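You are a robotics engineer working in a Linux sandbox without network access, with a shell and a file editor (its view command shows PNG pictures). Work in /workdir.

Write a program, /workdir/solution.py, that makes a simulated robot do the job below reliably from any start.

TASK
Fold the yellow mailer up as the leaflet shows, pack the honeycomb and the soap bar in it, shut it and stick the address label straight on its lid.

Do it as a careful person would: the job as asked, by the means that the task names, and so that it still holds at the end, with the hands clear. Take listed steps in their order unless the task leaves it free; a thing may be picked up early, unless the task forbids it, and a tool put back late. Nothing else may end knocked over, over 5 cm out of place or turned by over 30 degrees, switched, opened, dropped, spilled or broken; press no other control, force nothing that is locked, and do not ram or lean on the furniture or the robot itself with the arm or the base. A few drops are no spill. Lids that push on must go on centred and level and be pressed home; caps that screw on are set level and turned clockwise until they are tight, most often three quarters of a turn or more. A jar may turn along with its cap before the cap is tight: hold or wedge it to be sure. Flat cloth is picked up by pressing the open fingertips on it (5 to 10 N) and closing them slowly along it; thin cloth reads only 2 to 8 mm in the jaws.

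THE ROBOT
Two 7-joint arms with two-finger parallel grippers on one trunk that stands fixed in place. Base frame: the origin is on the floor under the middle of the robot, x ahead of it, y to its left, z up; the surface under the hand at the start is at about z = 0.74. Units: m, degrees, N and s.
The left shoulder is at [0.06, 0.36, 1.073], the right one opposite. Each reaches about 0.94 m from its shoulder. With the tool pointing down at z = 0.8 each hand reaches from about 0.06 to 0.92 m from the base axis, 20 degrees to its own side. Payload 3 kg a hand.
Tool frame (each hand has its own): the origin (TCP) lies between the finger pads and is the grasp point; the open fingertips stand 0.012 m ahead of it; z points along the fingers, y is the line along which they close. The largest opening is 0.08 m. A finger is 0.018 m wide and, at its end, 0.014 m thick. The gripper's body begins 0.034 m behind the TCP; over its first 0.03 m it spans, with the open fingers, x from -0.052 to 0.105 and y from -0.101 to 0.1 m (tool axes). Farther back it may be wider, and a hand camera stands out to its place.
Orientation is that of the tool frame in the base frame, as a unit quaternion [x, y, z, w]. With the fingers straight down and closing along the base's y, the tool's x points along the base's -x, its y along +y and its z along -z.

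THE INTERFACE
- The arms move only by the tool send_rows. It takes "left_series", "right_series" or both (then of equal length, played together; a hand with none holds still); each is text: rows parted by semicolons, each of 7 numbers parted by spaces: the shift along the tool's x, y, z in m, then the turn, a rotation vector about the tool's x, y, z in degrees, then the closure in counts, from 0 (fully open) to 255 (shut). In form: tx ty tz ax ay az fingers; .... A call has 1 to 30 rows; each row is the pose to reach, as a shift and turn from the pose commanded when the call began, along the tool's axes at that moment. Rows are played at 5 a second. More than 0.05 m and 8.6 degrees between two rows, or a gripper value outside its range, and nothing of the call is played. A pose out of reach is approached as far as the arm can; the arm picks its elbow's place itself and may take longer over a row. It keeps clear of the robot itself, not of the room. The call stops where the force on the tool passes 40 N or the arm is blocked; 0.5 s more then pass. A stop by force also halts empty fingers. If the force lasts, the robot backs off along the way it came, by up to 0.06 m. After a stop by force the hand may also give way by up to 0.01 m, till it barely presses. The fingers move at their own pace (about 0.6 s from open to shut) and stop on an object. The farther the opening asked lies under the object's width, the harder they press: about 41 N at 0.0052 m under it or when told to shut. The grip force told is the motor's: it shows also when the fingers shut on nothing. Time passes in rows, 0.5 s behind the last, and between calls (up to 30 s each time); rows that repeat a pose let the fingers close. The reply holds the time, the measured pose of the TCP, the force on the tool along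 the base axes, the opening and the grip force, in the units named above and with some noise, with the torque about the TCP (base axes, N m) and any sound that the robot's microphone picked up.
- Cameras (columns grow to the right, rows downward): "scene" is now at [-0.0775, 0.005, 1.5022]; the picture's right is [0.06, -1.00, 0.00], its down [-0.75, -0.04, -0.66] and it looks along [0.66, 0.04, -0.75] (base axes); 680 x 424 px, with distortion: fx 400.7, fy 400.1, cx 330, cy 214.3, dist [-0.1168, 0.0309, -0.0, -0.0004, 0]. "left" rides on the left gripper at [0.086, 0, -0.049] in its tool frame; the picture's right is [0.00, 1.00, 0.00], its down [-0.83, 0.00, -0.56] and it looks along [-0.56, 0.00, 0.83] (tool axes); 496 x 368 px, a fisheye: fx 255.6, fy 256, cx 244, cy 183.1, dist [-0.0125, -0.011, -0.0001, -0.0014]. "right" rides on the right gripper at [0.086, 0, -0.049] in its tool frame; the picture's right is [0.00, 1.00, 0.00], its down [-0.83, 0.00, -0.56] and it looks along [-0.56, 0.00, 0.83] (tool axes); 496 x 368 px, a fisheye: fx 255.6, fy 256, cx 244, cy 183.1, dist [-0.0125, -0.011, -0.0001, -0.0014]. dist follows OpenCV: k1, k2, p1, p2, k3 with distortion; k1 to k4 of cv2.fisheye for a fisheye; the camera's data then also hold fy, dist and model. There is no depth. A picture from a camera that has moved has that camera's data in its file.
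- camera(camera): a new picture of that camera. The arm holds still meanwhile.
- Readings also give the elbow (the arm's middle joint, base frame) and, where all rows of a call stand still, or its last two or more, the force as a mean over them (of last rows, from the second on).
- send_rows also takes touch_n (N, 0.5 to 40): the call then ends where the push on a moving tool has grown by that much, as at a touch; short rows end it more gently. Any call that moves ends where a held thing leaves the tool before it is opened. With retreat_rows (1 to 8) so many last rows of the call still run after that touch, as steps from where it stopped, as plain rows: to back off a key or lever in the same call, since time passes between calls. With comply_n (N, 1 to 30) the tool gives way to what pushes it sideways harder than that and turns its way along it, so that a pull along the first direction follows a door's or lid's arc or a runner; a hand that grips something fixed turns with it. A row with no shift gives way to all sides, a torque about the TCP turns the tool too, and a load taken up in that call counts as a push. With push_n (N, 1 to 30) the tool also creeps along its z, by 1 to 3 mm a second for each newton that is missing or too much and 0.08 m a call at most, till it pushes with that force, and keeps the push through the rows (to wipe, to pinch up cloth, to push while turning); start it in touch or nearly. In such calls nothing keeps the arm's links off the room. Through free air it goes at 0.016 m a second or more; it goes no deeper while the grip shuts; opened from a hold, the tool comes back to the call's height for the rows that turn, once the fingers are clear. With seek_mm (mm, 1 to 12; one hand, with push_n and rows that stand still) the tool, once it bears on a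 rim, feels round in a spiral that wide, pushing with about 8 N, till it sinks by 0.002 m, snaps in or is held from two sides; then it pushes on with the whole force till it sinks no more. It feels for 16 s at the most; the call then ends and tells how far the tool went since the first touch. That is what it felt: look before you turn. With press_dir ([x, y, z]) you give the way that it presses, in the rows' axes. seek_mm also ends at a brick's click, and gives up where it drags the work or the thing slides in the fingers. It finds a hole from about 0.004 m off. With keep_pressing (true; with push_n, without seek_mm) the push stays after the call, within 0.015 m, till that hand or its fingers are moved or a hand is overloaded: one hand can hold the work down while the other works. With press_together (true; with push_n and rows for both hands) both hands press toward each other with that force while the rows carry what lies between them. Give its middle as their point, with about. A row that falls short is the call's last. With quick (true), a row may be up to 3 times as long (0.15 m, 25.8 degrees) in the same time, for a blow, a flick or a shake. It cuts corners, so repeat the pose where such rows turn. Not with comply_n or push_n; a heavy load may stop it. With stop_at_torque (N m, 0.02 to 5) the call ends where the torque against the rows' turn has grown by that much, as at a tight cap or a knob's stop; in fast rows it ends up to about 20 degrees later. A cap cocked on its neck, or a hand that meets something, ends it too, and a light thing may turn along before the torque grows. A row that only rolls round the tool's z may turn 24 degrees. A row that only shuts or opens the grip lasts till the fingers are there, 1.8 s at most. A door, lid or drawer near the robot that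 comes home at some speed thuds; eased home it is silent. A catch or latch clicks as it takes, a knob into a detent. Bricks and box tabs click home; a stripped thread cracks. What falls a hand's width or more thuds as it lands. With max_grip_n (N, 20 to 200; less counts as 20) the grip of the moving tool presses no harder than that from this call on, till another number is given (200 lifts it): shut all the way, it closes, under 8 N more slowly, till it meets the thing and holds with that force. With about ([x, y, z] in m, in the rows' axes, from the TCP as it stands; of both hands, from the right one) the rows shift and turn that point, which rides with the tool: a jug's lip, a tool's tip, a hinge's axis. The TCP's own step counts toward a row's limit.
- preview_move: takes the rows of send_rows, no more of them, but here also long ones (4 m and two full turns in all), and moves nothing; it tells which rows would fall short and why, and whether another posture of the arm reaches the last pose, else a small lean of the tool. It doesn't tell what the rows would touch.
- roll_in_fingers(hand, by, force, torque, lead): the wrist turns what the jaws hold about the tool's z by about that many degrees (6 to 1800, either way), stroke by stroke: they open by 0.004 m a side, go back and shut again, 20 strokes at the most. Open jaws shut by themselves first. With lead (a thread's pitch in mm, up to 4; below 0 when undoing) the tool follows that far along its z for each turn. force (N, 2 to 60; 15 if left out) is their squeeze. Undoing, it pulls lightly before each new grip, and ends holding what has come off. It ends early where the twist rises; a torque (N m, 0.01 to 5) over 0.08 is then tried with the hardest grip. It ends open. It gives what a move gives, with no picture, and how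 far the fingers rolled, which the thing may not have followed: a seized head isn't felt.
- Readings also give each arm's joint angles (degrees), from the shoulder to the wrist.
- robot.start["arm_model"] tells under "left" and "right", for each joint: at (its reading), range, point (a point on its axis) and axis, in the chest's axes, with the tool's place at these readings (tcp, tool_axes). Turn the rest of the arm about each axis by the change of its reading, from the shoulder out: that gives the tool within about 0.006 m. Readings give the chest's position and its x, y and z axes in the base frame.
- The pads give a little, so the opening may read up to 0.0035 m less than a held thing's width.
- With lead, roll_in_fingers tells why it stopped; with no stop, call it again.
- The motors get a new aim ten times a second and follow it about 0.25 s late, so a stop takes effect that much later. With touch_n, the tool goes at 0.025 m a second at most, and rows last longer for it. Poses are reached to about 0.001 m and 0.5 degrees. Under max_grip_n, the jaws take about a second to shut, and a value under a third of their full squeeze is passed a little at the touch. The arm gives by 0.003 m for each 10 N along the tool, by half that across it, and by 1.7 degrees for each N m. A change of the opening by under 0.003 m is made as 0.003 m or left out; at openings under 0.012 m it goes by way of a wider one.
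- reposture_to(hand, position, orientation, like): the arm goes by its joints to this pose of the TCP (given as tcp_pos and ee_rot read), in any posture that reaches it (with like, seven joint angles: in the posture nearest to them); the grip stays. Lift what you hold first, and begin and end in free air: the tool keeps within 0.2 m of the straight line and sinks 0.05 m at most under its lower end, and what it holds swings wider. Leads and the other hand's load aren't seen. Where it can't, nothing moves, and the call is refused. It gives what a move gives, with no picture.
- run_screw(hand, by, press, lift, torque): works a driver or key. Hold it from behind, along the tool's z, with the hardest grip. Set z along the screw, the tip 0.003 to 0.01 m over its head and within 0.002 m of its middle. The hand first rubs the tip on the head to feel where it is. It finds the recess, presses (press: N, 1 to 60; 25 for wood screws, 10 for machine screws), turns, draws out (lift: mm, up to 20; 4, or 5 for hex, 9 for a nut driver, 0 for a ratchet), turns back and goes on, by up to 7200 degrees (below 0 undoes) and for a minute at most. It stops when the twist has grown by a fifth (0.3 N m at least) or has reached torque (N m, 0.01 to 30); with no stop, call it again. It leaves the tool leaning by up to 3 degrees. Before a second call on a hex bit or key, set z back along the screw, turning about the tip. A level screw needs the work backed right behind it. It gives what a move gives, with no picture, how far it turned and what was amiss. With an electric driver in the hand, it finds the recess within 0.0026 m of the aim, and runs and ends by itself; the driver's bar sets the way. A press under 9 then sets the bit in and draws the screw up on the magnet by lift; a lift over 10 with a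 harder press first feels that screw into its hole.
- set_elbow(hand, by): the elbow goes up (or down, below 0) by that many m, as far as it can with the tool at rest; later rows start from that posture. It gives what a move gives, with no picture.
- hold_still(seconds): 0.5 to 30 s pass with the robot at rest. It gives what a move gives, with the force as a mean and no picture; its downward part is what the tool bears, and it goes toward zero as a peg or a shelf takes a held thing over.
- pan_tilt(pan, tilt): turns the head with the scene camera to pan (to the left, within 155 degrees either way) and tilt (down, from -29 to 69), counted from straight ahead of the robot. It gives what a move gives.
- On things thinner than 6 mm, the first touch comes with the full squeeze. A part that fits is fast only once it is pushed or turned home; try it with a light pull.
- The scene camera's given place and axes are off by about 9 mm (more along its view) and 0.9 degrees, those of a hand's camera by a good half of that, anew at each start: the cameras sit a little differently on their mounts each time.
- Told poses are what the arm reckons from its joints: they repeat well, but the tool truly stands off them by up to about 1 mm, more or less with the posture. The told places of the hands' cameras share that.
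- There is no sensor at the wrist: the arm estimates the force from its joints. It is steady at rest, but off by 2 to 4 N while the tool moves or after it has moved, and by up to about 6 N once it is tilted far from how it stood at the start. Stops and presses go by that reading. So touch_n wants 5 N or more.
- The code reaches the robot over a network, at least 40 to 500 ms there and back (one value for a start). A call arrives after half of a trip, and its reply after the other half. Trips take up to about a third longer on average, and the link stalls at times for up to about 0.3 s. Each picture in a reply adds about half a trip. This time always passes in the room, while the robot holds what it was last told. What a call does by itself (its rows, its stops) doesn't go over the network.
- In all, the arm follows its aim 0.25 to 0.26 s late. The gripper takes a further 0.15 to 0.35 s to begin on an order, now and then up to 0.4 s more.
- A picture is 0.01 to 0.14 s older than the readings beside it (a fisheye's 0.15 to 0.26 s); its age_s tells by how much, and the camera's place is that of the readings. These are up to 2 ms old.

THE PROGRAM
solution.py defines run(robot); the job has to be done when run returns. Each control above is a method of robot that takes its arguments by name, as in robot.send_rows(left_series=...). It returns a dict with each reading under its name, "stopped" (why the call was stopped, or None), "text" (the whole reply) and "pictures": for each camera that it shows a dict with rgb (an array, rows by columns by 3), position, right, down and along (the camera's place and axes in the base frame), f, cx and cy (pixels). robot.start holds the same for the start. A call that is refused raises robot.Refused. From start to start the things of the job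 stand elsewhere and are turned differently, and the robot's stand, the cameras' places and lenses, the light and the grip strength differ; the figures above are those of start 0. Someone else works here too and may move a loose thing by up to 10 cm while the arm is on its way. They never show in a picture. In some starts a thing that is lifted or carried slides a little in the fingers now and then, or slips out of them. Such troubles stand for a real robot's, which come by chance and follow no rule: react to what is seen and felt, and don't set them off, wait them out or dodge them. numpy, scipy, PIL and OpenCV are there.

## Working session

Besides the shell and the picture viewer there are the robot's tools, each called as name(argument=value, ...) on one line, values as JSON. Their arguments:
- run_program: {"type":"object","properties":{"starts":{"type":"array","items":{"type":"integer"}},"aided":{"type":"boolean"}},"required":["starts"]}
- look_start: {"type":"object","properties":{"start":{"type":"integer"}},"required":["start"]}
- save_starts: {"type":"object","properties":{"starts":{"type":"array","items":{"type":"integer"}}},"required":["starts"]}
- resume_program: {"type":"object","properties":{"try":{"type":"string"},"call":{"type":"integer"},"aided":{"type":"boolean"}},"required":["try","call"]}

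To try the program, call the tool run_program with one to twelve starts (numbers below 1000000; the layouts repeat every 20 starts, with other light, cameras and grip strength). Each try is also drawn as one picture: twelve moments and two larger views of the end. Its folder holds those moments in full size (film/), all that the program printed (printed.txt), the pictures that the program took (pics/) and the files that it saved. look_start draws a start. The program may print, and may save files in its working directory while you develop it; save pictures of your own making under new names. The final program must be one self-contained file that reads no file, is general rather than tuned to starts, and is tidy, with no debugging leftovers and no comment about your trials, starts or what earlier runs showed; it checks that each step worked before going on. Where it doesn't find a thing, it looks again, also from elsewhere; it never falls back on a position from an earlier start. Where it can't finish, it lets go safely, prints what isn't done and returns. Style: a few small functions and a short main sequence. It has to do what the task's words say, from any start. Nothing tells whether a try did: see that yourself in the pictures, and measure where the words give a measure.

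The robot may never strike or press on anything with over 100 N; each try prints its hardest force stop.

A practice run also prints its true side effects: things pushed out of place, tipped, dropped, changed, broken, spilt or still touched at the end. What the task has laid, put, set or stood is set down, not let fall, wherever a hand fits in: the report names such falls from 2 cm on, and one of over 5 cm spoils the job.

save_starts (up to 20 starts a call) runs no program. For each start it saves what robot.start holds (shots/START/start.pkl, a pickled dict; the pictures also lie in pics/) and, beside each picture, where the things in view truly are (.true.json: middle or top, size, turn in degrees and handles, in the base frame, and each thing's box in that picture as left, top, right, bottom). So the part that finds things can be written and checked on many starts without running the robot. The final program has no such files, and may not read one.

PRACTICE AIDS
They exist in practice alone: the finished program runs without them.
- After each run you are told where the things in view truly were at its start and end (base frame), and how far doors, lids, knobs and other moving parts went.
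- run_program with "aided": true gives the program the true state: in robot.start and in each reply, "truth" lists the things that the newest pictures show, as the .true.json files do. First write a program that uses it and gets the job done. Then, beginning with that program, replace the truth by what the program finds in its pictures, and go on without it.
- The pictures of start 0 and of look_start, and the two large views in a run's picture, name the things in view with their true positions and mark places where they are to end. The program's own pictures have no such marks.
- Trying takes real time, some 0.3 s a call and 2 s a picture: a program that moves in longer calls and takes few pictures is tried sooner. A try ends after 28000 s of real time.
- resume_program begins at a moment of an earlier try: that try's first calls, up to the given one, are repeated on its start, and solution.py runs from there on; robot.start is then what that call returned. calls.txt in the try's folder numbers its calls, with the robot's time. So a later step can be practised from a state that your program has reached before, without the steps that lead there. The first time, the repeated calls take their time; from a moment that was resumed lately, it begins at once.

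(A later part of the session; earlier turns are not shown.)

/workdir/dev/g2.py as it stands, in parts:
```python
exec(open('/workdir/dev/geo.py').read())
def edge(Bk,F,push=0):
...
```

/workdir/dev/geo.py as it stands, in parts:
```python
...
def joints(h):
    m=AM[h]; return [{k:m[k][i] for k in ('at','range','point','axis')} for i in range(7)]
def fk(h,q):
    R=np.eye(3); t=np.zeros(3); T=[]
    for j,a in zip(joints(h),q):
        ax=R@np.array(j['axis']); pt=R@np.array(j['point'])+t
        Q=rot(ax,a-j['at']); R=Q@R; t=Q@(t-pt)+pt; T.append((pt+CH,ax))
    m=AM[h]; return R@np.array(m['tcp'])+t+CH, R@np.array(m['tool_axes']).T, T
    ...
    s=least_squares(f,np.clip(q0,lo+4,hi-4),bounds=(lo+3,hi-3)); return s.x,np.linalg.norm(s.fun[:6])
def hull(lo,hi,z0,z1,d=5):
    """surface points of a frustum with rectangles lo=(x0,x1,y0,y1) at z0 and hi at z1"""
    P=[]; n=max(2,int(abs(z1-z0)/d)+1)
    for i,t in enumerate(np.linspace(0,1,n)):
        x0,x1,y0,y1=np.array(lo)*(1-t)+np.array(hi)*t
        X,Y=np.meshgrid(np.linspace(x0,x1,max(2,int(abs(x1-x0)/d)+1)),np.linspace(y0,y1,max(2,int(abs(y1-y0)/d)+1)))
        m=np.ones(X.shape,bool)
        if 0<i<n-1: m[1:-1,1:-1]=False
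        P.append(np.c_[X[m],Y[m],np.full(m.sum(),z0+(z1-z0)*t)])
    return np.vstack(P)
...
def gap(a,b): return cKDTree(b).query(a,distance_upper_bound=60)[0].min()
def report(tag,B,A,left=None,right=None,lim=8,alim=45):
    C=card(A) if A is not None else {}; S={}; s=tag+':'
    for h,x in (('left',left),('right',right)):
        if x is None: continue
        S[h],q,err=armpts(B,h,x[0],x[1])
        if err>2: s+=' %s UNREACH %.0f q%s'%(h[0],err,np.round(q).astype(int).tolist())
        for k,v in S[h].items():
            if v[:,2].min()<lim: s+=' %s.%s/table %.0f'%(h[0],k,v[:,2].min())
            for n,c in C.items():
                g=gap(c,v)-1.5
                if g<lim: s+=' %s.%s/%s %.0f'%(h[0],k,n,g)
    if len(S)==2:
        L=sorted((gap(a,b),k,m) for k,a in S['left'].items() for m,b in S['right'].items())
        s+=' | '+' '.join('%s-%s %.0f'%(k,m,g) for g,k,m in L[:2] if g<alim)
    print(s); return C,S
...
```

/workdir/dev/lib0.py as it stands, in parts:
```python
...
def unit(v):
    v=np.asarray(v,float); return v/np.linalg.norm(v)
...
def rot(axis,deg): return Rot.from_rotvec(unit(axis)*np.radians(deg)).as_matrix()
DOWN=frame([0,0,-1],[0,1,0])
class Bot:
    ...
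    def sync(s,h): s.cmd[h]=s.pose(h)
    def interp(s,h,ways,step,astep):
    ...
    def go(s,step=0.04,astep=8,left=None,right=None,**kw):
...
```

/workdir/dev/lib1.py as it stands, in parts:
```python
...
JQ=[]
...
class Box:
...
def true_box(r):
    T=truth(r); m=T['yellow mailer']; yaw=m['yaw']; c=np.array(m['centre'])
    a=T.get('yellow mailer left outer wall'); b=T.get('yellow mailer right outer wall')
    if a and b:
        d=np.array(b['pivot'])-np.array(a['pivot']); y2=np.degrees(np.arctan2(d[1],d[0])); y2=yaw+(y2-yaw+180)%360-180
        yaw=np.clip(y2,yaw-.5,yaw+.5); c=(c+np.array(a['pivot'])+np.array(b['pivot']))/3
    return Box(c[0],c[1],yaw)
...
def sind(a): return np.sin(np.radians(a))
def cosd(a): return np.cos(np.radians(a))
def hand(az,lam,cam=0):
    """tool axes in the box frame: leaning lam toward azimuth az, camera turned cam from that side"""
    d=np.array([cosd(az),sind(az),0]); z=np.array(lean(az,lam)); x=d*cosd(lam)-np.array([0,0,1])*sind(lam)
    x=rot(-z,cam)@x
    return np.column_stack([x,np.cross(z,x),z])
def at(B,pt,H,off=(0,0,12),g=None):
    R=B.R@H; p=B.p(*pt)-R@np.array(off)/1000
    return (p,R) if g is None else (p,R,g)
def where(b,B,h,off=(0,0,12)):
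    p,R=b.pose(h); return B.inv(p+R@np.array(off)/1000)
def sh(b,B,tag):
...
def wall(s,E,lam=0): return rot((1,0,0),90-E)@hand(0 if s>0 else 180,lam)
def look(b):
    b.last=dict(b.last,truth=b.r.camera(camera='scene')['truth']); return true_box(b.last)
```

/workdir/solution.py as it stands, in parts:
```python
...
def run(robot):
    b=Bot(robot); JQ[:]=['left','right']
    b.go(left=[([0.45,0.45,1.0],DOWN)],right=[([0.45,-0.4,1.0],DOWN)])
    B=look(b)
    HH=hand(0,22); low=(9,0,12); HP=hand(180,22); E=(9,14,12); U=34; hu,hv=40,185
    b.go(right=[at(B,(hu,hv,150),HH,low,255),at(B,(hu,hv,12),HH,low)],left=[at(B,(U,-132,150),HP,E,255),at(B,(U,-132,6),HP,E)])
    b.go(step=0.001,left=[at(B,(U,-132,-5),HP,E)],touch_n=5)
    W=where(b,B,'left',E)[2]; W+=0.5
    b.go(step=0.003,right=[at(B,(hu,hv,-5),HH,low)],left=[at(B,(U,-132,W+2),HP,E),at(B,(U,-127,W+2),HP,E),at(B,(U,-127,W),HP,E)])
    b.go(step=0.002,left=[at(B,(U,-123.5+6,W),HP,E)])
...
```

run_program(starts=[0], aided=true)

```text
start 0: the program ran to its end; ended at 40 s after 19 calls; force stops 0; side effects: hp box back is still touched; hp box lid is still touched; picture: runs/024_start0/film.png
truly, at the start (base frame, m): yellow mailer middle [0.515, 0.03, 0.741], turned -97.0 degrees; honeycomb middle [0.651, 0.3, 0.75], turned 115.0 degrees; yellow mailer inside top [0.519, 0.029, 0.743], turned -97.0 degrees; soap bar middle [0.652, 0.439, 0.749], turned 99.0 degrees; address label middle [0.5, -0.268, 0.815], turned -104.0 degrees; yellow mailer left inner wall middle [0.539, 0.218, 0.741], turned to 0.0 degrees (shut 90.0, open 0.0); yellow mailer left wall top middle [0.535, 0.184, 0.741], turned to 0.0 degrees (shut 90.0, open 0.0); yellow mailer left outer wall middle [0.53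, 0.149, 0.741], turned to 0.0 degrees (shut 90.0, open 0.0); yellow mailer right front ear middle [0.409, -0.069, 0.741], turned to -0.0 degrees (shut 90.0, open 0.0); yellow mailer left front ear middle [0.438, 0.153, 0.741], turned to -0.0 degrees (shut 90.0, open 0.0); yellow mailer right outer wall middle [0.499, -0.089, 0.741], turned to 0.0 degrees (shut 90.0, open 0.0); yellow mailer front wall middle [0.423, 0.042, 0.741], turned to 0.0 degrees (shut 90.0, open 0.0); yellow mailer left back ear middle [0.62, 0.13, 0.741], turned to 0.0 degrees (shut 90.0, open 0.0); yellow mailer right wall top middle [0.494, -0.124, 0.741], turned to 0.0 degrees (shut 90.0, open 0.0); yellow mailer right inner wall middle [0.49, -0.158, 0.741], turned to 0.0 degrees (shut 90.0, open 0.0); yellow mailer right back ear middle [0.591, -0.093, 0.741], turned to 0.0 degrees (shut 90.0, open 0.0)
truly, at the end (base frame, m): yellow mailer middle [0.516, 0.029, 0.742], turned -98.0 degrees; honeycomb middle [0.651, 0.3, 0.75], turned 115.0 degrees; yellow mailer inside top [0.52, 0.029, 0.743], turned -98.0 degrees; soap bar middle [0.652, 0.439, 0.749], turned 99.0 degrees; address label middle [0.5, -0.268, 0.815], turned -104.0 degrees; yellow mailer back wall middle [0.609, 0.017, 0.742], turned to -0.1 degrees (shut 90.0, open 0.0); yellow mailer lid middle [0.699, 0.005, 0.741], turned to 0.1 degrees (shut 90.0, open 0.0); yellow mailer left lid wing middle [0.713, 0.104, 0.742], turned to 0.0 degrees (shut 90.0, open 0.0); yellow mailer front wall middle [0.424, 0.042, 0.742], turned to 0.2 degrees (shut 90.0, open 0.0); yellow mailer left back ear middle [0.622, 0.129, 0.742], turned to 0.0 degrees (shut 90.0, open 0.0); yellow mailer right lid wing middle [0.687, -0.095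, 0.742], turned to 0.1 degrees (shut 90.0, open 0.0); yellow mailer left front ear middle [0.44, 0.153, 0.742], turned to -0.0 degrees (shut 90.0, open 0.0); yellow mailer right back ear middle [0.592, -0.094, 0.742], turned to 0.0 degrees (shut 90.0, open 0.0); yellow mailer tuck flap middle [0.786, -0.007, 0.742], turned to 0.0 degrees (shut 90.0, open 0.0); yellow mailer left outer wall middle [0.532, 0.148, 0.742], turned to 0.0 degrees (shut 90.0, open 0.0); yellow mailer left wall top middle [0.537, 0.183, 0.742], turned to 0.3 degrees (shut 90.0, open 0.0)
truly, parts that move: yellow mailer left inner wall turns from 90 (shut) to 0 (open) degrees: 0 at the start, 0 to 0 on the way, 0 at the end; yellow mailer left wall top turns from 90 (shut) to 0 (open) degrees: 0 at the start, 0 to 0.3 on the way, 0.3 at the end; yellow mailer left outer wall turns from 90 (shut) to 0 (open) degrees: 0 at the start, -0.1 to 0 on the way, 0 at the end; yellow mailer right front ear turns from 90 (shut) to 0 (open) degrees: -0 at the start, -0.2 to -0 on the way, -0 at the end; yellow mailer left front ear turns from 90 (shut) to 0 (open) degrees: -0 at the start, -0.2 to -0 on the way, -0 at the end; yellow mailer right outer wall turns from 90 (shut) to 0 (open) degrees: 0 at the start, -0.1 to 0 on the way, -0.1 at the end; yellow mailer front wall turns from 90 (shut) to 0 (open) degrees: 0 at the start, 0 to 1.2 on the way, 0.2 at the end; yellow mailer left back ear turns from 90 (shut) to 0 (open) degrees: 0 at the start, 0 to 0 on the way, 0 at the end
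lift    l e[0,-1,1] F[0,-1,0] r e[0,4,8] F[-1,2,13] F=1 | [0.518, 0.029, 0.742] y-98 t0
      q [50, 12, -7, 139, 50, 24, -99] [24, 52, 3, 91, 34, 29, -87]
back    l e[0,0,0] F[0,-1,2] r e[0,4,8] F[-1,2,12] F=1 | [0.518, 0.029, 0.742] y-98 t0
      q [49, 16, 4, 145, 77, 14, -119] [24, 52, 3, 91, 34, 29, -87]
open    l e[0,0,0] F[1,0,2] r e[0,4,8] F[-2,2,12] F=1 | [0.518, 0.029, 0.742] y-98 t0
      q [110, 48, -47, 135, 145, 5, -165] [24, 52, 3, 91, 34, 29, -87]
scoop   l e[0,1,0] F[0,-1,0] r e[0,4,8] F[-1,2,12]  | [0.518, 0.029, 0.742] y-98 t0
      q [103, 42, -47, 133, 135, 2, -163] [24, 52, 3, 91, 34, 29, -87]
free    l e[1,1,0] F[0,-1,0] r e[0,0,-1] F[0,-1,-1]  | [0.516, 0.029, 0.742] y-98 t0
      q [104, 42, -47, 133, 135, 2, -163] [24, 51, 3, 92, 34, 29, -86]
grip    l e[1,0,0] F[-1,0,0] r e[0,0,-1] F[1,-1,0]  | [0.516, 0.029, 0.742] y-98 t0
      q [106, 44, -48, 134, 140, 3, -164] [24, 51, 3, 92, 34, 29, -86]
0.0 28.8
moved   l e[0,1,-1] F[1,0,3] r e[0,0,0] F[1,0,0]  | [0.516, 0.029, 0.742] y-98 t0
      q [110, 40, -45, 138, 143, -3, -159] [24, 44, 2, 95, 32, 33, -84]
touch   l e[0,0,0] F[2,-2,3] r e[0,0,0] F[2,0,0]  | [0.516, 0.029, 0.742] y-98 t0
      q [107, 45, -44, 136, 142, 0, -157] [24, 44, 2, 95, 32, 33, -84]
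s 35.21836642056724
hold    l e[0,0,0] F[1,-1,2] r e[-1,1,7] F[4,-5,15]  | [0.516, 0.029, 0.742] y-98 t0
      q [107, 45, -44, 136, 142, 0, -157] [27, 50, 5, 94, 33, 28, -88]
b30     l e[0,1,1] F[-1,0,2] r e[-1,1,7] F[3,-3,14]  | [0.516, 0.029, 0.742] y-98 t0
      q [48, 23, 4, 129, 135, -23, -177] [27, 50, 5, 95, 33, 28, -89]
b60     l e[0,0,0] F[1,-1,1] r e[-1,1,7] F[2,-3,15]  | [0.516, 0.029, 0.742] y-98 t0
      q [18, 27, 36, 129, 120, -32, -168] [27, 50, 5, 95, 33, 28, -89]
      ! left hand out of reach, approached as far as the arm can: row 3 (row 3: the arm would meet the other arm; short by 0.005 m and 1.0 degrees)
```

```bash
cd /workdir
cat > dev/e14.py <<'EOF'
def edge(Bk,F,push=0):
    e=np.array([61.5-123*cosd(Bk)-62*cosd(Bk+F),123*sind(Bk)+62*sind(Bk+F)]); return e+push*unit(np.array([61.5,0])-e)
def run(robot):
    b=Bot(robot)
    b.go(left=[([0.45,0.45,1.0],DOWN)],right=[([0.45,-0.4,1.0],DOWN)])
    B=look(b)
    HH=hand(0,22); low=(9,0,12); U=34; hu,hv=40,185
    def lp(v,w,E=87,g=None,o=80): return at(B,(U,v,w),wall(-1,E),(0,-o/2,12),g)
    b.go(right=[at(B,(hu,hv,150),HH,low,255),at(B,(hu,hv,12),HH,low)],left=[lp(-127,150,87,0),lp(-127,6)])
    b.go(step=0.001,left=[lp(-127,-5)],touch_n=5); sh(b,B,'touch')
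    W=where(b,B,'left',(0,-40,12))[2]; print('W',W)
    b.go(step=0.003,right=[at(B,(hu,hv,-5),HH,low)],left=[lp(-127,W+3)])
    for c,P in ((0.5,6),(0.5,4),(1.0,6),(0.2,6),(1.5,6),(0.5,8)):
        B=true_box(b.last)
        b.go(step=0.002,left=[lp(-127,W+c),lp(-123.5+P,W+c)]); sh(b,B,'push')
        def pt(t):
            v,w=edge(11*t,4*t**.5,P); return lp(v,W+c+w,87-15*t)
        b.go(step=0.012,left=[pt(x) for x in (.1,.2,.4,.6,.8,1)]); sh(b,B,'c%.1f P%d'%(c,P))
        b.go(step=0.012,left=[pt(.5),lp(-129,W+15,85),lp(-129,W+3)])
EOF
cat dev/lib0.py dev/lib1.py dev/e14.py > solution.py
```

```text
(no output)
```

run_program(starts=[0], aided=true)

```text
start 0: the program ran to its end; ended at 47 s after 23 calls; force stops 0; side effects: hp box lid is still touched; picture: runs/025_start0/film.png
truly, at the start (base frame, m): yellow mailer middle [0.515, 0.03, 0.741], turned -97.0 degrees; honeycomb middle [0.651, 0.3, 0.75], turned 115.0 degrees; yellow mailer inside top [0.519, 0.029, 0.743], turned -97.0 degrees; soap bar middle [0.652, 0.439, 0.749], turned 99.0 degrees; address label middle [0.5, -0.268, 0.815], turned -104.0 degrees; yellow mailer left inner wall middle [0.539, 0.218, 0.741], turned to 0.0 degrees (shut 90.0, open 0.0); yellow mailer left wall top middle [0.535, 0.184, 0.741], turned to 0.0 degrees (shut 90.0, open 0.0); yellow mailer left outer wall middle [0.53, 0.149, 0.741], turned to 0.0 degrees (shut 90.0, open 0.0); yellow mailer right front ear middle [0.409, -0.069, 0.741], turned to -0.0 degrees (shut 90.0, open 0.0); yellow mailer left front ear middle [0.438, 0.153, 0.741], turned to -0.0 degrees (shut 90.0, open 0.0); yellow mailer right outer wall middle [0.499, -0.089, 0.741], turned to 0.0 degrees (shut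 90.0, open 0.0); yellow mailer front wall middle [0.423, 0.042, 0.741], turned to 0.0 degrees (shut 90.0, open 0.0); yellow mailer left back ear middle [0.62, 0.13, 0.741], turned to 0.0 degrees (shut 90.0, open 0.0); yellow mailer right wall top middle [0.494, -0.124, 0.741], turned to 0.0 degrees (shut 90.0, open 0.0); yellow mailer right inner wall middle [0.49, -0.158, 0.741], turned to 0.0 degrees (shut 90.0, open 0.0); yellow mailer right back ear middle [0.591, -0.093, 0.741], turned to 0.0 degrees (shut 90.0, open 0.0)
truly, at the end (base frame, m): yellow mailer middle [0.531, 0.028, 0.742], turned -98.0 degrees; honeycomb middle [0.651, 0.3, 0.75], turned 115.0 degrees; yellow mailer inside top [0.535, 0.027, 0.743], turned -98.0 degrees; soap bar middle [0.652, 0.439, 0.749], turned 99.0 degrees; address label middle [0.5, -0.268, 0.815], turned -104.0 degrees; yellow mailer front wall middle [0.439, 0.041, 0.742], turned to 0.8 degrees (shut 90.0, open 0.0); yellow mailer lid middle [0.714, 0.003, 0.741], turned to 0.3 degrees (shut 90.0, open 0.0); yellow mailer right lid wing middle [0.701, -0.097, 0.742], turned to 0.1 degrees (shut 90.0, open 0.0); yellow mailer right front ear middle [0.425, -0.071, 0.742], turned to -0.0 degrees (shut 90.0, open 0.0); yellow mailer back wall middle [0.624, 0.015, 0.742], turned to -0.4 degrees (shut 90.0, open 0.0); yellow mailer tuck flap middle [0.801, -0.01, 0.742], turned to 0.0 degrees (shut 90.0, open 0.0); yellow mailer right back ear middle [0.607, -0.096, 0.742], turned to 0.0 degrees (shut 90.0, open 0.0); yellow mailer right outer wall middle [0.515, -0.091, 0.742], turned to 0.0 degrees (shut 90.0, open 0.0); yellow mailer left lid wing middle [0.729, 0.102, 0.742], turned to 0.0 degrees (shut 90.0, open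 0.0); yellow mailer left front ear middle [0.456, 0.152, 0.742], turned to -0.0 degrees (shut 90.0, open 0.0); yellow mailer right wall top middle [0.51, -0.125, 0.742], turned to 0.0 degrees (shut 90.0, open 0.0)
truly, parts that move: yellow mailer left inner wall turns from 90 (shut) to 0 (open) degrees: 0 at the start, 0 to 0 on the way, 0 at the end; yellow mailer left wall top turns from 90 (shut) to 0 (open) degrees: 0 at the start, 0 to 0 on the way, 0 at the end; yellow mailer left outer wall turns from 90 (shut) to 0 (open) degrees: 0 at the start, 0 to 0 on the way, 0 at the end; yellow mailer right front ear turns from 90 (shut) to 0 (open) degrees: -0 at the start, -0 to -0 on the way, -0 at the end; yellow mailer left front ear turns from 90 (shut) to 0 (open) degrees: -0 at the start, -0 to -0 on the way, -0 at the end; yellow mailer right outer wall turns from 90 (shut) to 0 (open) degrees: 0 at the start, 0 to 0 on the way, 0 at the end; yellow mailer front wall turns from 90 (shut) to 0 (open) degrees: 0 at the start, 0 to 5.5 on the way, 0.8 at the end; yellow mailer left back ear turns from 90 (shut) to 0 (open) degrees: 0 at the start, 0 to 0 on the way, 0 at the end
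touch   l e[0,0,0] F[-2,-2,3] r e[0,0,0] F[0,-1,0]  | [0.515, 0.03, 0.741] y-97 t0
      ! stopped in row 7 (left hand): the force on the tool changed by as much as was asked; the commanded pose now lies on the row's line, as far along as the tool got
W 1.376783648360913
push    l e[0,-4,0] F[1,-9,3] r e[0,3,8] F[0,0,13]  | [0.519, 0.03, 0.742] y-98 t0
c0.5 P6 l e[0,-4,-1] F[0,-11,1] r e[0,4,8] F[-1,4,11] F=3 B=6 lid=3 | [0.521, 0.03, 0.755] y-98 t9
push    l e[0,-5,-1] F[1,-11,3] r e[0,4,8] F[-1,3,12]  | [0.52, 0.03, 0.742] y-98 t0
c0.5 P4 l e[0,-4,-1] F[-1,-13,0] r e[0,5,8] F[-1,5,12] F=3 B=7 lid=3 | [0.522, 0.029, 0.755] y-98 t10
push    l e[0,-6,-2] F[1,-17,4] r e[0,5,8] F[-1,5,12]  | [0.522, 0.029, 0.742] y-98 t0
c1.0 P6 l e[0,-4,0] F[-2,-12,3] r e[1,5,8] F[0,5,12] F=5 B=8 lid=2 | [0.525, 0.029, 0.754] y-98 t10
push    l e[1,-5,-1] F[0,-15,1] r e[1,6,8] F[1,6,11]  | [0.525, 0.028, 0.742] y-98 t0
c0.2 P6 l e[0,-4,-1] F[-1,-12,1] r e[1,5,8] F[1,6,11] F=4 B=7 lid=2 | [0.527, 0.028, 0.755] y-98 t10
push    l e[1,-5,-1] F[0,-14,2] r e[1,5,8] F[1,6,12]  | [0.526, 0.028, 0.742] y-98 t0
c1.5 P6 l e[0,-4,-1] F[-3,-12,2] r e[1,5,8] F[1,6,12] F=6 B=8 lid=2 | [0.529, 0.028, 0.754] y-98 t10
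push    l e[1,-6,-1] F[0,-14,5] r e[1,6,8] F[1,6,12]  | [0.53, 0.028, 0.742] y-98 t0
c0.5 P8 l e[0,-4,0] F[-2,-11,2] r e[1,5,8] F[1,6,11] F=5 B=8 lid=2 | [0.533, 0.028, 0.754] y-98 t10
```

```bash
cd /workdir
cat > dev/e15.py <<'EOF'
def edge(Bk,F,push=0):
    e=np.array([61.5-123*cosd(Bk)-62*cosd(Bk+F),123*sind(Bk)+62*sind(Bk+F)]); return e+push*unit(np.array([61.5,0])-e)
def run(robot):
    b=Bot(robot); JQ[:]=['left']
    b.go(left=[([0.45,0.45,1.0],DOWN)],right=[([0.45,-0.4,1.0],DOWN)])
    B=look(b)
    HH=hand(0,22); low=(9,0,12); U=-30; hu,hv=-30,190
    def lp(v,w,E=87,g=None,o=80): return at(B,(U,v,w),wall(-1,E),(0,-o/2,12),g)
    b.go(right=[at(B,(hu,hv,150),HH,low,255),at(B,(hu,hv,12),HH,low)],left=[lp(-127,150,87,0),lp(-127,6)])
    b.go(step=0.001,left=[lp(-127,-5)],touch_n=5)
    W=where(b,B,'left',(0,-40,12))[2]+0.6; P=5
    b.go(step=0.003,right=[at(B,(hu,hv,-5),HH,low)],left=[lp(-127,W+3)])
    b.go(step=0.002,left=[lp(-127,W),lp(-123.5+P,W)])
    def pt(t):
        v,w=edge(39*t,14*t**.5,P+2*t); return lp(v,W+w,np.interp(t,[0,.3,1],[87,72,66]))
    b.go(step=0.012,left=[pt(x) for x in np.linspace(0,1,16)[1:]]); sh(b,B,'lift')
    b.go(step=0.02,left=[pt(x) for x in (.85,.7,.55,.4)]+[lp(-135,35,62),lp(-135,11,58)]); sh(b,B,'back')
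    b.go(step=0.008,left=[lp(-106,11,58),lp(-99,42,58)]); sh(b,B,'scoop')
    b.go(step=0.008,right=[at(B,(hu,hv,8),HH,low)])
    b.go(left=[lp(-99,42,58,255*(1-o/80),o) for o in (64,48,32,24,16,8)]+[lp(-99,42,58,255,3)]*4); sh(b,B,'grip'); print(b.last['left_opening'],b.last['left_finger_force'])
    b.go(right=[at(B,(hu,hv,60),HH,low)])
    if b.last['left_opening']<0.001: return
    B=Box(0.48,0.06,-90); s=60
    def gp(be,E,g=None,dr=0): return at(B,(U,61.5-(123-dr)*cosd(be)-s*cosd(E),1.5+(123-dr)*sind(be)+s*sind(E)),wall(-1,E),(0,0,0),g)
    b.go(step=0.02,left=[gp(0,60)])
    s=35; b.go(step=0.002,left=[gp(0,60)],touch_n=6); sh(b,B,'touch')
    s=(where(b,B,'left',(0,0,0))[2]-1.2)/sind(60); print('s',s)
    b.go(left=[gp(0,60)],right=[at(B,(45,190,60),HH,low),at(B,(45,190,12),HH,low)])
    b.go(step=0.004,right=[at(B,(45,190,-4),HH,low)]); sh(b,B,'hold')
    def EE(x): return 60+x*.4
    b0=0
    for be in (30,60,80,100):
        b.go(step=0.01,left=[gp(x,EE(x),dr=3) for x in range(b0+5,be+1,5)]); sh(b,B,'b%d'%be); b0=be
        if 'short by' in b.last['text']: return
    b.go(right=[at(B,(45,190,30),HH,low),at(B,(200,190,100),HH,low),at(B,(300,150,200),HH,low)]); sh(b,B,'free')
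    JQ[:]=[]
    for be in (115,130,145,155):
        b.go(step=0.01,left=[gp(x,EE(x),dr=4) for x in range(b0+5,be+1,5)]); sh(b,B,'b%d'%be); b0=be
        if b.last['stopped']: break
    b.go(step=0.01,left=[gp(x,EE(x),dr=1) for x in range(b0-5,84,-5)]); sh(b,B,'back')
    b.go(step=0.01,left=[gp(x,56+x*.42) for x in range(80,-1,-5)]); sh(b,B,'down')
    b.go(left=[gp(0,x) for x in range(60,91,5)]); sh(b,B,'up')
    look(b); sh(b,B,'end')
EOF
cat dev/lib0.py dev/lib1.py dev/e15.py > solution.py
```

```text
(no output)
```

run_program(starts=[0], aided=true)

```text
start 0: the program ran to its end; ended at 26 s after 12 calls; force stops 0; side effects: none; picture: runs/026_start0/film.png
truly, at the start (base frame, m): yellow mailer middle [0.515, 0.03, 0.741], turned -97.0 degrees; honeycomb middle [0.651, 0.3, 0.75], turned 115.0 degrees; yellow mailer inside top [0.519, 0.029, 0.743], turned -97.0 degrees; soap bar middle [0.652, 0.439, 0.749], turned 99.0 degrees; address label middle [0.5, -0.268, 0.815], turned -104.0 degrees; yellow mailer left inner wall middle [0.539, 0.218, 0.741], turned to 0.0 degrees (shut 90.0, open 0.0); yellow mailer left wall top middle [0.535, 0.184, 0.741], turned to 0.0 degrees (shut 90.0, open 0.0); yellow mailer left outer wall middle [0.53, 0.149, 0.741], turned to 0.0 degrees (shut 90.0, open 0.0); yellow mailer right front ear middle [0.409, -0.069, 0.741], turned to -0.0 degrees (shut 90.0, open 0.0); yellow mailer left front ear middle [0.438, 0.153, 0.741], turned to -0.0 degrees (shut 90.0, open 0.0); yellow mailer right outer wall middle [0.499, -0.089, 0.741], turned to 0.0 degrees (shut 90.0, open 0.0); yellow mailer front wall middle [0.423, 0.042, 0.741], turned to 0.0 degrees (shut 90.0, open 0.0); yellow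 mailer left back ear middle [0.62, 0.13, 0.741], turned to 0.0 degrees (shut 90.0, open 0.0); yellow mailer right wall top middle [0.494, -0.124, 0.741], turned to 0.0 degrees (shut 90.0, open 0.0); yellow mailer right inner wall middle [0.49, -0.158, 0.741], turned to 0.0 degrees (shut 90.0, open 0.0); yellow mailer right back ear middle [0.591, -0.093, 0.741], turned to 0.0 degrees (shut 90.0, open 0.0)
truly, at the end (base frame, m): yellow mailer middle [0.516, 0.029, 0.741], turned -97.0 degrees; honeycomb middle [0.651, 0.3, 0.75], turned 115.0 degrees; yellow mailer inside top [0.52, 0.029, 0.743], turned -97.0 degrees; soap bar middle [0.652, 0.439, 0.749], turned 99.0 degrees; address label middle [0.5, -0.268, 0.815], turned -104.0 degrees; yellow mailer front wall middle [0.424, 0.041, 0.746], turned to 9.0 degrees (shut 90.0, open 0.0); yellow mailer lid middle [0.698, 0.005, 0.752], turned to 0.1 degrees (shut 90.0, open 0.0); yellow mailer left lid wing middle [0.712, 0.105, 0.753], turned to 0.1 degrees (shut 90.0, open 0.0); yellow mailer left front ear middle [0.44, 0.152, 0.746], turned to 0.0 degrees (shut 90.0, open 0.0); yellow mailer tuck flap middle [0.785, -0.006, 0.76], turned to 0.0 degrees (shut 90.0, open 0.0); yellow mailer back wall middle [0.608, 0.017, 0.744], turned to 5.1 degrees (shut 90.0, open 0.0); yellow mailer left outer wall middle [0.531, 0.148, 0.742], turned to 0.1 degrees (shut 90.0, open 0.0); yellow mailer left back ear middle [0.621, 0.129, 0.744], turned to 0.0 degrees (shut 90.0, open 0.0); yellow mailer right lid wing middle [0.686, -0.094, 0.753], turned to 0.0 degrees (shut 90.0, open 0.0); yellow mailer right front ear middle [0.411, -0.071, 0.746], turned to 0.0 degrees (shut 90.0, open 0.0); yellow mailer left wall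 top middle [0.536, 0.183, 0.742], turned to -0.0 degrees (shut 90.0, open 0.0)
truly, parts that move: yellow mailer left inner wall turns from 90 (shut) to 0 (open) degrees: 0 at the start, 0 to 0 on the way, 0 at the end; yellow mailer left wall top turns from 90 (shut) to 0 (open) degrees: 0 at the start, 0 to 0 on the way, -0 at the end; yellow mailer left outer wall turns from 90 (shut) to 0 (open) degrees: 0 at the start, 0 to 0.1 on the way, 0.1 at the end; yellow mailer right front ear turns from 90 (shut) to 0 (open) degrees: -0 at the start, -0 to -0 on the way, 0 at the end; yellow mailer left front ear turns from 90 (shut) to 0 (open) degrees: -0 at the start, -0 to -0 on the way, 0 at the end; yellow mailer right outer wall turns from 90 (shut) to 0 (open) degrees: 0 at the start, 0 to 0 on the way, 0 at the end; yellow mailer front wall turns from 90 (shut) to 0 (open) degrees: 0 at the start, 0 to 11.9 on the way, 9 at the end; yellow mailer left back ear turns from 90 (shut) to 0 (open) degrees: 0 at the start, 0 to 0 on the way, 0 at the end
lift    l e[0,0,0] F[0,-11,5] r e[-1,4,8] F[0,4,11] F=12 B=31 lid=0 | [0.528, 0.029, 0.774] y-98 t32
      q [68, 12, -35, 147, -36, 5, -28]
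      ! left hand out of reach, approached as far as the arm can: row 14 (row 14: the arm would meet the other arm; short by 0.004 m and 0.0 degrees)
back    l e[0,0,0] F[0,-11,6] r e[-1,4,8] F[0,5,11] F=12 B=31 lid=0 | [0.528, 0.029, 0.774] y-98 t32
      q [68, 12, -35, 147, -36, 5, -28]
      ! left hand out of reach, approached as far as the arm can: row 1 (row 1: the arm would meet the other arm; short by 0.005 m and 1.0 degrees)
scoop   l e[0,4,-2] F[2,-1,2] r e[0,3,8] F[2,1,12] F=9 B=4 | [0.518, 0.029, 0.746] y-97 t5
      q [98, 42, -60, 149, -34, -22, -9]
grip    l e[0,5,-2] F[0,0,3] r e[0,0,0] F[1,0,2] F=9 B=5 | [0.516, 0.029, 0.745] y-97 t3
      q [103, 46, -59, 153, -29, -26, -7]
0.0 31.5
```

```bash
cd /workdir
python3 - <<'EOF'
s=open('/workdir/dev/geo.py').read()
a=s.index('def ik('); e=s.index('def hull(')
s=s[:a]+'''SW={'left':55,'right':55}
def swivel(h,T):
    S=T[1][0].copy(); S=T[0][0]+T[0][1]*((T[1][0]-T[0][0])@T[0][1])
    t=np.linalg.lstsq(np.c_[T[4][1],-T[5][1]],T[5][0]-T[4][0],rcond=None)[0]; W=T[4][0]+T[4][1]*t[0]
    d=unit(W-S); n=T[3][1]; out=unit(np.cross([0,0,1],d))*(1 if h=='left' else -1); up=unit(np.array([0,0,1])-d*d[2])
    e=unit(np.cross(n,d)); e=e*np.sign(e@(T[3][0]-S-n*(n@(T[3][0]-S))))
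    return np.degrees(np.arctan2(e@out,e@up))
def ik(h,p,R,q0=None):
    J=joints(h); lo=np.array([j['range'][0] for j in J]); hi=np.array([j['range'][1] for j in J])
    def f(q):
        a,A,T=fk(h,q); return np.r_[(a-p)*1000,Rot.from_matrix(A@R.T).as_rotvec(degrees=True)*3,(swivel(h,T)-SW[h])*0.05]
    best=None
    for s0 in ([q0] if q0 is not None else [np.array([-30,55,60,125,-50,60,a]) for a in (-60,30,-150)]):
        s=least_squares(f,np.clip(s0,lo+4,hi-4),bounds=(lo+3,hi-3),max_nfev=60)
        if best is None or s.cost<best.cost: best=s
        if s.cost<0.01: break
    return best.x,np.linalg.norm(best.fun[:6])
'''+s[e:]
s=s.replace("        if err>2: s+=","        if SHOWQ: s+=' %s%s'%(h[0],str(np.round(q).astype(int).tolist()).replace(' ',''))\n        if err>2: s+=").replace("def report(","SHOWQ=False\ndef report(")
open('/workdir/dev/geo.py','w').write(s)
EOF
cat > dev/g3.py <<'EOF'
exec(open('/workdir/dev/geo.py').read())
SHOWQ=True
for B in (Box(0.40,0.06,-90),Box(0.50,0.10,-90)):
  hold=(at(B,(45,200,3),hand(0,22),(9,0,12)),0)
  report('scoop',B,None,(at(B,(-30,-135,11),wall(-1,58),(0,-40,12)),80),(at(B,(-30,190,3),hand(0,22),(9,0,12)),0),lim=-9,alim=70)
  report('lift',B,None,(at(B,(-30,-75,120),wall(-1,66),(0,-40,12)),80),(at(B,(-30,190,3),hand(0,22),(9,0,12)),0),lim=-9,alim=70)
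  for be in (0,30,60,80,100,130,155):
    E=60+be*.4; p=at(B,(-30,61.5-123*cosd(be)-47*cosd(E),1.5+123*sind(be)+47*sind(E)),wall(-1,E),(0,0,0))
    report('b%d'%be,B,None,(p,3),hold if be<110 else None,lim=-9,alim=70)
EOF
python3 dev/g3.py
```

```text
scoop: l[-34,55,73,161,-121,73,46] r[-11,74,56,94,-63,35,-24] | 
lift: l[-56,55,95,158,-97,66,20] r[-11,74,56,94,-63,35,-24] | 
b0: l[-36,56,72,159,-121,69,42] r[-21,72,56,102,-64,34,-28] | 
b30: l[-51,55,86,157,-98,62,21] r[-21,72,56,102,-64,34,-28] | 
b60: l[-55,55,91,147,-75,61,0] r[-21,72,56,102,-64,34,-28] | 
b80: l[-52,55,88,137,-63,64,-13] r[-21,72,56,102,-64,34,-28] | 
b100: l[-45,55,82,125,-53,69,-23] r[-21,72,56,102,-64,34,-28] | 
b130: l[-32,60,71,104,-44,79,-35]
b155: l[-21,68,62,84,-38,88,-43]
scoop: l[-48,57,70,155,-128,64,31] r[5,83,54,61,-47,46,-43] | 
lift: l[-61,55,88,149,-99,59,7] r[5,83,54,61,-47,46,-43] | 
b0: l[-48,57,69,152,-125,61,27] r[-7,79,54,74,-49,43,-44] | 
b30: l[-57,56,81,148,-98,57,6] r[-7,79,54,74,-49,43,-44] | 
b60: l[-56,55,85,136,-74,61,-14] r[-7,79,54,74,-49,43,-44] | 
b80: l[-50,55,82,124,-62,66,-25] r[-7,79,54,74,-49,43,-44] | 
b100: l[-41,57,76,109,-53,74,-35] r[-7,79,54,74,-49,43,-44] | 
b130: l[-24,65,65,81,-44,87,-46]
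b155: l[-6,78,57,46,-40,103,-58]
```

```bash
cd /workdir && cat > dev/g4.py <<'EOF'
exec(open('/workdir/dev/geo.py').read())
B=Box(0,0,-90)
for h,s in (('left',1),('right',-1)):
    for p in ((0.45,0.3*s,1.0),(0.5,0.4*s,1.0)):
        R=B.R@hand(90+90*s,0); q,e=ik(h,np.array(p),R); print(h,p,np.round(q),e,np.round(fk(h,q)[2][3][0],2))
EOF
python3 dev/g4.py
cat >> dev/lib1.py <<'EOF'
def edge(Bk,F,push=0):
    e=np.array([61.5-123*cosd(Bk)-62*cosd(Bk+F),123*sind(Bk)+62*sind(Bk+F)]); return e+push*unit(np.array([61.5,0])-e)
def repost(b,h,p,R,like):
    b.last=b.r.reposture_to(hand=h,position=[float(x) for x in p],orientation=[float(x) for x in Rot.from_matrix(R).as_quat()],like=like); b.sync(h)
EOF
```

```text
left (0.45, 0.3, 1.0) [-100.   56.  113.  148.  -53.   72.  -41.] 2.7859494781322034e-12 [0.09 0.61 1.28]
left (0.5, 0.4, 1.0) [-104.   54.  106.  140.  -54.   72.  -55.] 6.633982965752481e-13 [0.08 0.61 1.28]
right (0.45, -0.3, 1.0) [-100.   56.  113.  148.  -53.   72.  -41.] 2.9383534580965297e-12 [ 0.09 -0.61  1.28]
right (0.5, -0.4, 1.0) [-104.   54.  106.  140.  -54.   72.  -55.] 2.6295795980686114e-13 [ 0.08 -0.61  1.28]
```

```bash
cd /workdir && cat >> dev/lib1.py <<'EOF'
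def home(b):
    for h,s in (('left',1),('right',-1)): repost(b,h,(0.5,0.4*s,1.0),rot((0,0,1),-90)@hand(90+90*s,0),[-104,54,106,140,-54,72,-55])
EOF
python3 - <<'EOF'
s=open('/workdir/dev/e15.py').read()
s=s[s.index('def run'):]
s=s.replace("    b.go(left=[([0.45,0.45,1.0],DOWN)],right=[([0.45,-0.4,1.0],DOWN)])\n","    home(b)\n").replace("JQ[:]=['left']","JQ[:]=['left','right']")
s=s.replace("sh(b,B,'lift')\n","sh(b,B,'lift')\n    if 'short by' in b.last['text']: return\n")
open('/workdir/dev/e15.py','w').write(s)
EOF
cat dev/lib0.py dev/lib1.py dev/e15.py > solution.py
```

```text
(no output)
```

run_program(starts=[0], aided=true)

```text
start 0: the program ran to its end; ended at 33 s after 13 calls; force stops 0; side effects: none; picture: runs/027_start0/film.png
truly, at the start (base frame, m): yellow mailer middle [0.515, 0.03, 0.741], turned -97.0 degrees; honeycomb middle [0.651, 0.3, 0.75], turned 115.0 degrees; yellow mailer inside top [0.519, 0.029, 0.743], turned -97.0 degrees; soap bar middle [0.652, 0.439, 0.749], turned 99.0 degrees; address label middle [0.5, -0.268, 0.815], turned -104.0 degrees; yellow mailer left inner wall middle [0.539, 0.218, 0.741], turned to 0.0 degrees (shut 90.0, open 0.0); yellow mailer left wall top middle [0.535, 0.184, 0.741], turned to 0.0 degrees (shut 90.0, open 0.0); yellow mailer left outer wall middle [0.53, 0.149, 0.741], turned to 0.0 degrees (shut 90.0, open 0.0); yellow mailer right front ear middle [0.409, -0.069, 0.741], turned to -0.0 degrees (shut 90.0, open 0.0); yellow mailer left front ear middle [0.438, 0.153, 0.741], turned to -0.0 degrees (shut 90.0, open 0.0); yellow mailer right outer wall middle [0.499, -0.089, 0.741], turned to 0.0 degrees (shut 90.0, open 0.0); yellow mailer front wall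 middle [0.423, 0.042, 0.741], turned to 0.0 degrees (shut 90.0, open 0.0); yellow mailer left back ear middle [0.62, 0.13, 0.741], turned to 0.0 degrees (shut 90.0, open 0.0); yellow mailer right wall top middle [0.494, -0.124, 0.741], turned to 0.0 degrees (shut 90.0, open 0.0); yellow mailer right inner wall middle [0.49, -0.158, 0.741], turned to 0.0 degrees (shut 90.0, open 0.0); yellow mailer right back ear middle [0.591, -0.093, 0.741], turned to 0.0 degrees (shut 90.0, open 0.0)
truly, at the end (base frame, m): yellow mailer middle [0.516, 0.029, 0.742], turned -97.0 degrees; honeycomb middle [0.651, 0.3, 0.75], turned 115.0 degrees; yellow mailer inside top [0.52, 0.029, 0.743], turned -97.0 degrees; soap bar middle [0.652, 0.439, 0.749], turned 99.0 degrees; address label middle [0.5, -0.268, 0.815], turned -104.0 degrees; yellow mailer front wall middle [0.424, 0.041, 0.742], turned to 0.1 degrees (shut 90.0, open 0.0); yellow mailer lid middle [0.699, 0.006, 0.741], turned to 0.0 degrees (shut 90.0, open 0.0); yellow mailer left front ear middle [0.44, 0.152, 0.742], turned to -0.0 degrees (shut 90.0, open 0.0); yellow mailer left lid wing middle [0.713, 0.105, 0.742], turned to 0.1 degrees (shut 90.0, open 0.0); yellow mailer tuck flap middle [0.786, -0.005, 0.742], turned to 0.0 degrees (shut 90.0, open 0.0); yellow mailer back wall middle [0.609, 0.017, 0.742], turned to -0.0 degrees (shut 90.0, open 0.0); yellow mailer left back ear middle [0.621, 0.129, 0.742], turned to 0.0 degrees (shut 90.0, open 0.0); yellow mailer left outer wall middle [0.531, 0.148, 0.742], turned to 0.1 degrees (shut 90.0, open 0.0); yellow mailer right lid wing middle [0.688, -0.094, 0.742], turned to 0.0 degrees (shut 90.0, open 0.0); yellow mailer right front ear middle [0.411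, -0.071, 0.742], turned to -0.0 degrees (shut 90.0, open 0.0); yellow mailer left wall top middle [0.536, 0.183, 0.742], turned to -0.1 degrees (shut 90.0, open 0.0)
truly, parts that move: yellow mailer left inner wall turns from 90 (shut) to 0 (open) degrees: 0 at the start, 0 to 0 on the way, 0 at the end; yellow mailer left wall top turns from 90 (shut) to 0 (open) degrees: 0 at the start, -0.1 to 0 on the way, -0.1 at the end; yellow mailer left outer wall turns from 90 (shut) to 0 (open) degrees: 0 at the start, 0 to 0.1 on the way, 0.1 at the end; yellow mailer right front ear turns from 90 (shut) to 0 (open) degrees: -0 at the start, -0 to -0 on the way, -0 at the end; yellow mailer left front ear turns from 90 (shut) to 0 (open) degrees: -0 at the start, -0 to -0 on the way, -0 at the end; yellow mailer right outer wall turns from 90 (shut) to 0 (open) degrees: 0 at the start, 0 to 0 on the way, 0 at the end; yellow mailer front wall turns from 90 (shut) to 0 (open) degrees: 0 at the start, 0 to 0.5 on the way, 0.1 at the end; yellow mailer left back ear turns from 90 (shut) to 0 (open) degrees: 0 at the start, 0 to 0 on the way, 0 at the end
lift    l e[0,0,1] F[0,-3,0] r e[0,3,8] F[4,3,14] F=0 | [0.518, 0.03, 0.742] y-97 t0
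      q [-36, 25, 68, 139, -82, 30, 1] [-11, 81, 58, 76, -58, 42, -34]
back    l e[0,0,0] F[0,0,4] r e[0,3,8] F[4,2,14] F=0 | [0.518, 0.03, 0.742] y-97 t0
      q [-21, 36, 55, 145, -122, 42, 39] [-11, 81, 58, 75, -58, 42, -34]
scoop   l e[-1,0,0] F[0,-1,2] r e[0,3,8] F[4,2,14]  | [0.518, 0.03, 0.742] y-97 t0
      q [-23, 32, 56, 142, -115, 37, 32] [-11, 81, 58, 76, -58, 42, -34]
grip    l e[-1,0,-1] F[2,1,4] r e[0,0,0] F[1,0,1]  | [0.516, 0.029, 0.742] y-97 t0
      q [-22, 34, 56, 145, -120, 40, 39] [-11, 80, 58, 76, -58, 43, -34]
0.0 32.3
```

```bash
cd /workdir
cat > dev/e14.py <<'EOF'
def run(robot):
    b=Bot(robot); home(b)
    B=look(b)
    HH=hand(0,22); low=(9,0,12); U=-30; hu,hv=-30,190
    def lp(v,w,E=87,g=None,o=80): return at(B,(U,v,w),wall(-1,E),(0,-o/2,12),g)
    def wh(): return np.round(where(b,B,'left',(0,-40,12)),2)
    b.go(right=[at(B,(hu,hv,150),HH,low,255),at(B,(hu,hv,12),HH,low)],left=[lp(-127,150,87,0),lp(-127,6)])
    for i in range(3):
        b.go(step=0.001,left=[lp(-127,-5)],touch_n=5); print('touch',wh(),b.last['left_contact_force'])
        W=wh()[2]
        b.go(step=0.003,left=[lp(-127,6)])
    for w in (2,1,0,-1,-2):
        b.go(left=[lp(-127,w)]*3); print('static',w,wh(),b.last['left_contact_force'])
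    b.go(step=0.003,right=[at(B,(hu,hv,-5),HH,low)],left=[lp(-127,W+3)])
    for c,P,n in ((0.6,5,1),(0.6,5,3),(0.6,5,1),(0.,5,1)):
        B=true_box(b.last)
        b.go(step=0.002,left=[lp(-127,W+c),lp(-123.5+P,W+c)]); print('push',wh(),b.last['left_contact_force'])
        def pt(t):
            v,w=edge(39*t,14*t**.5,P); return lp(v,W+c+w,87-50*t)
        b.go(step=0.012,left=[pt(x) for x in list(np.linspace(0,1/15,n+1)[1:])+[2/15,3/15]]); sh(b,B,'c%.1f n%d'%(c,n))
        b.go(step=0.012,left=[pt(.1),lp(-129,W+15,85),lp(-129,W+3)])
EOF
cat dev/lib0.py dev/lib1.py dev/e14.py > solution.py
```

```text
(no output)
```

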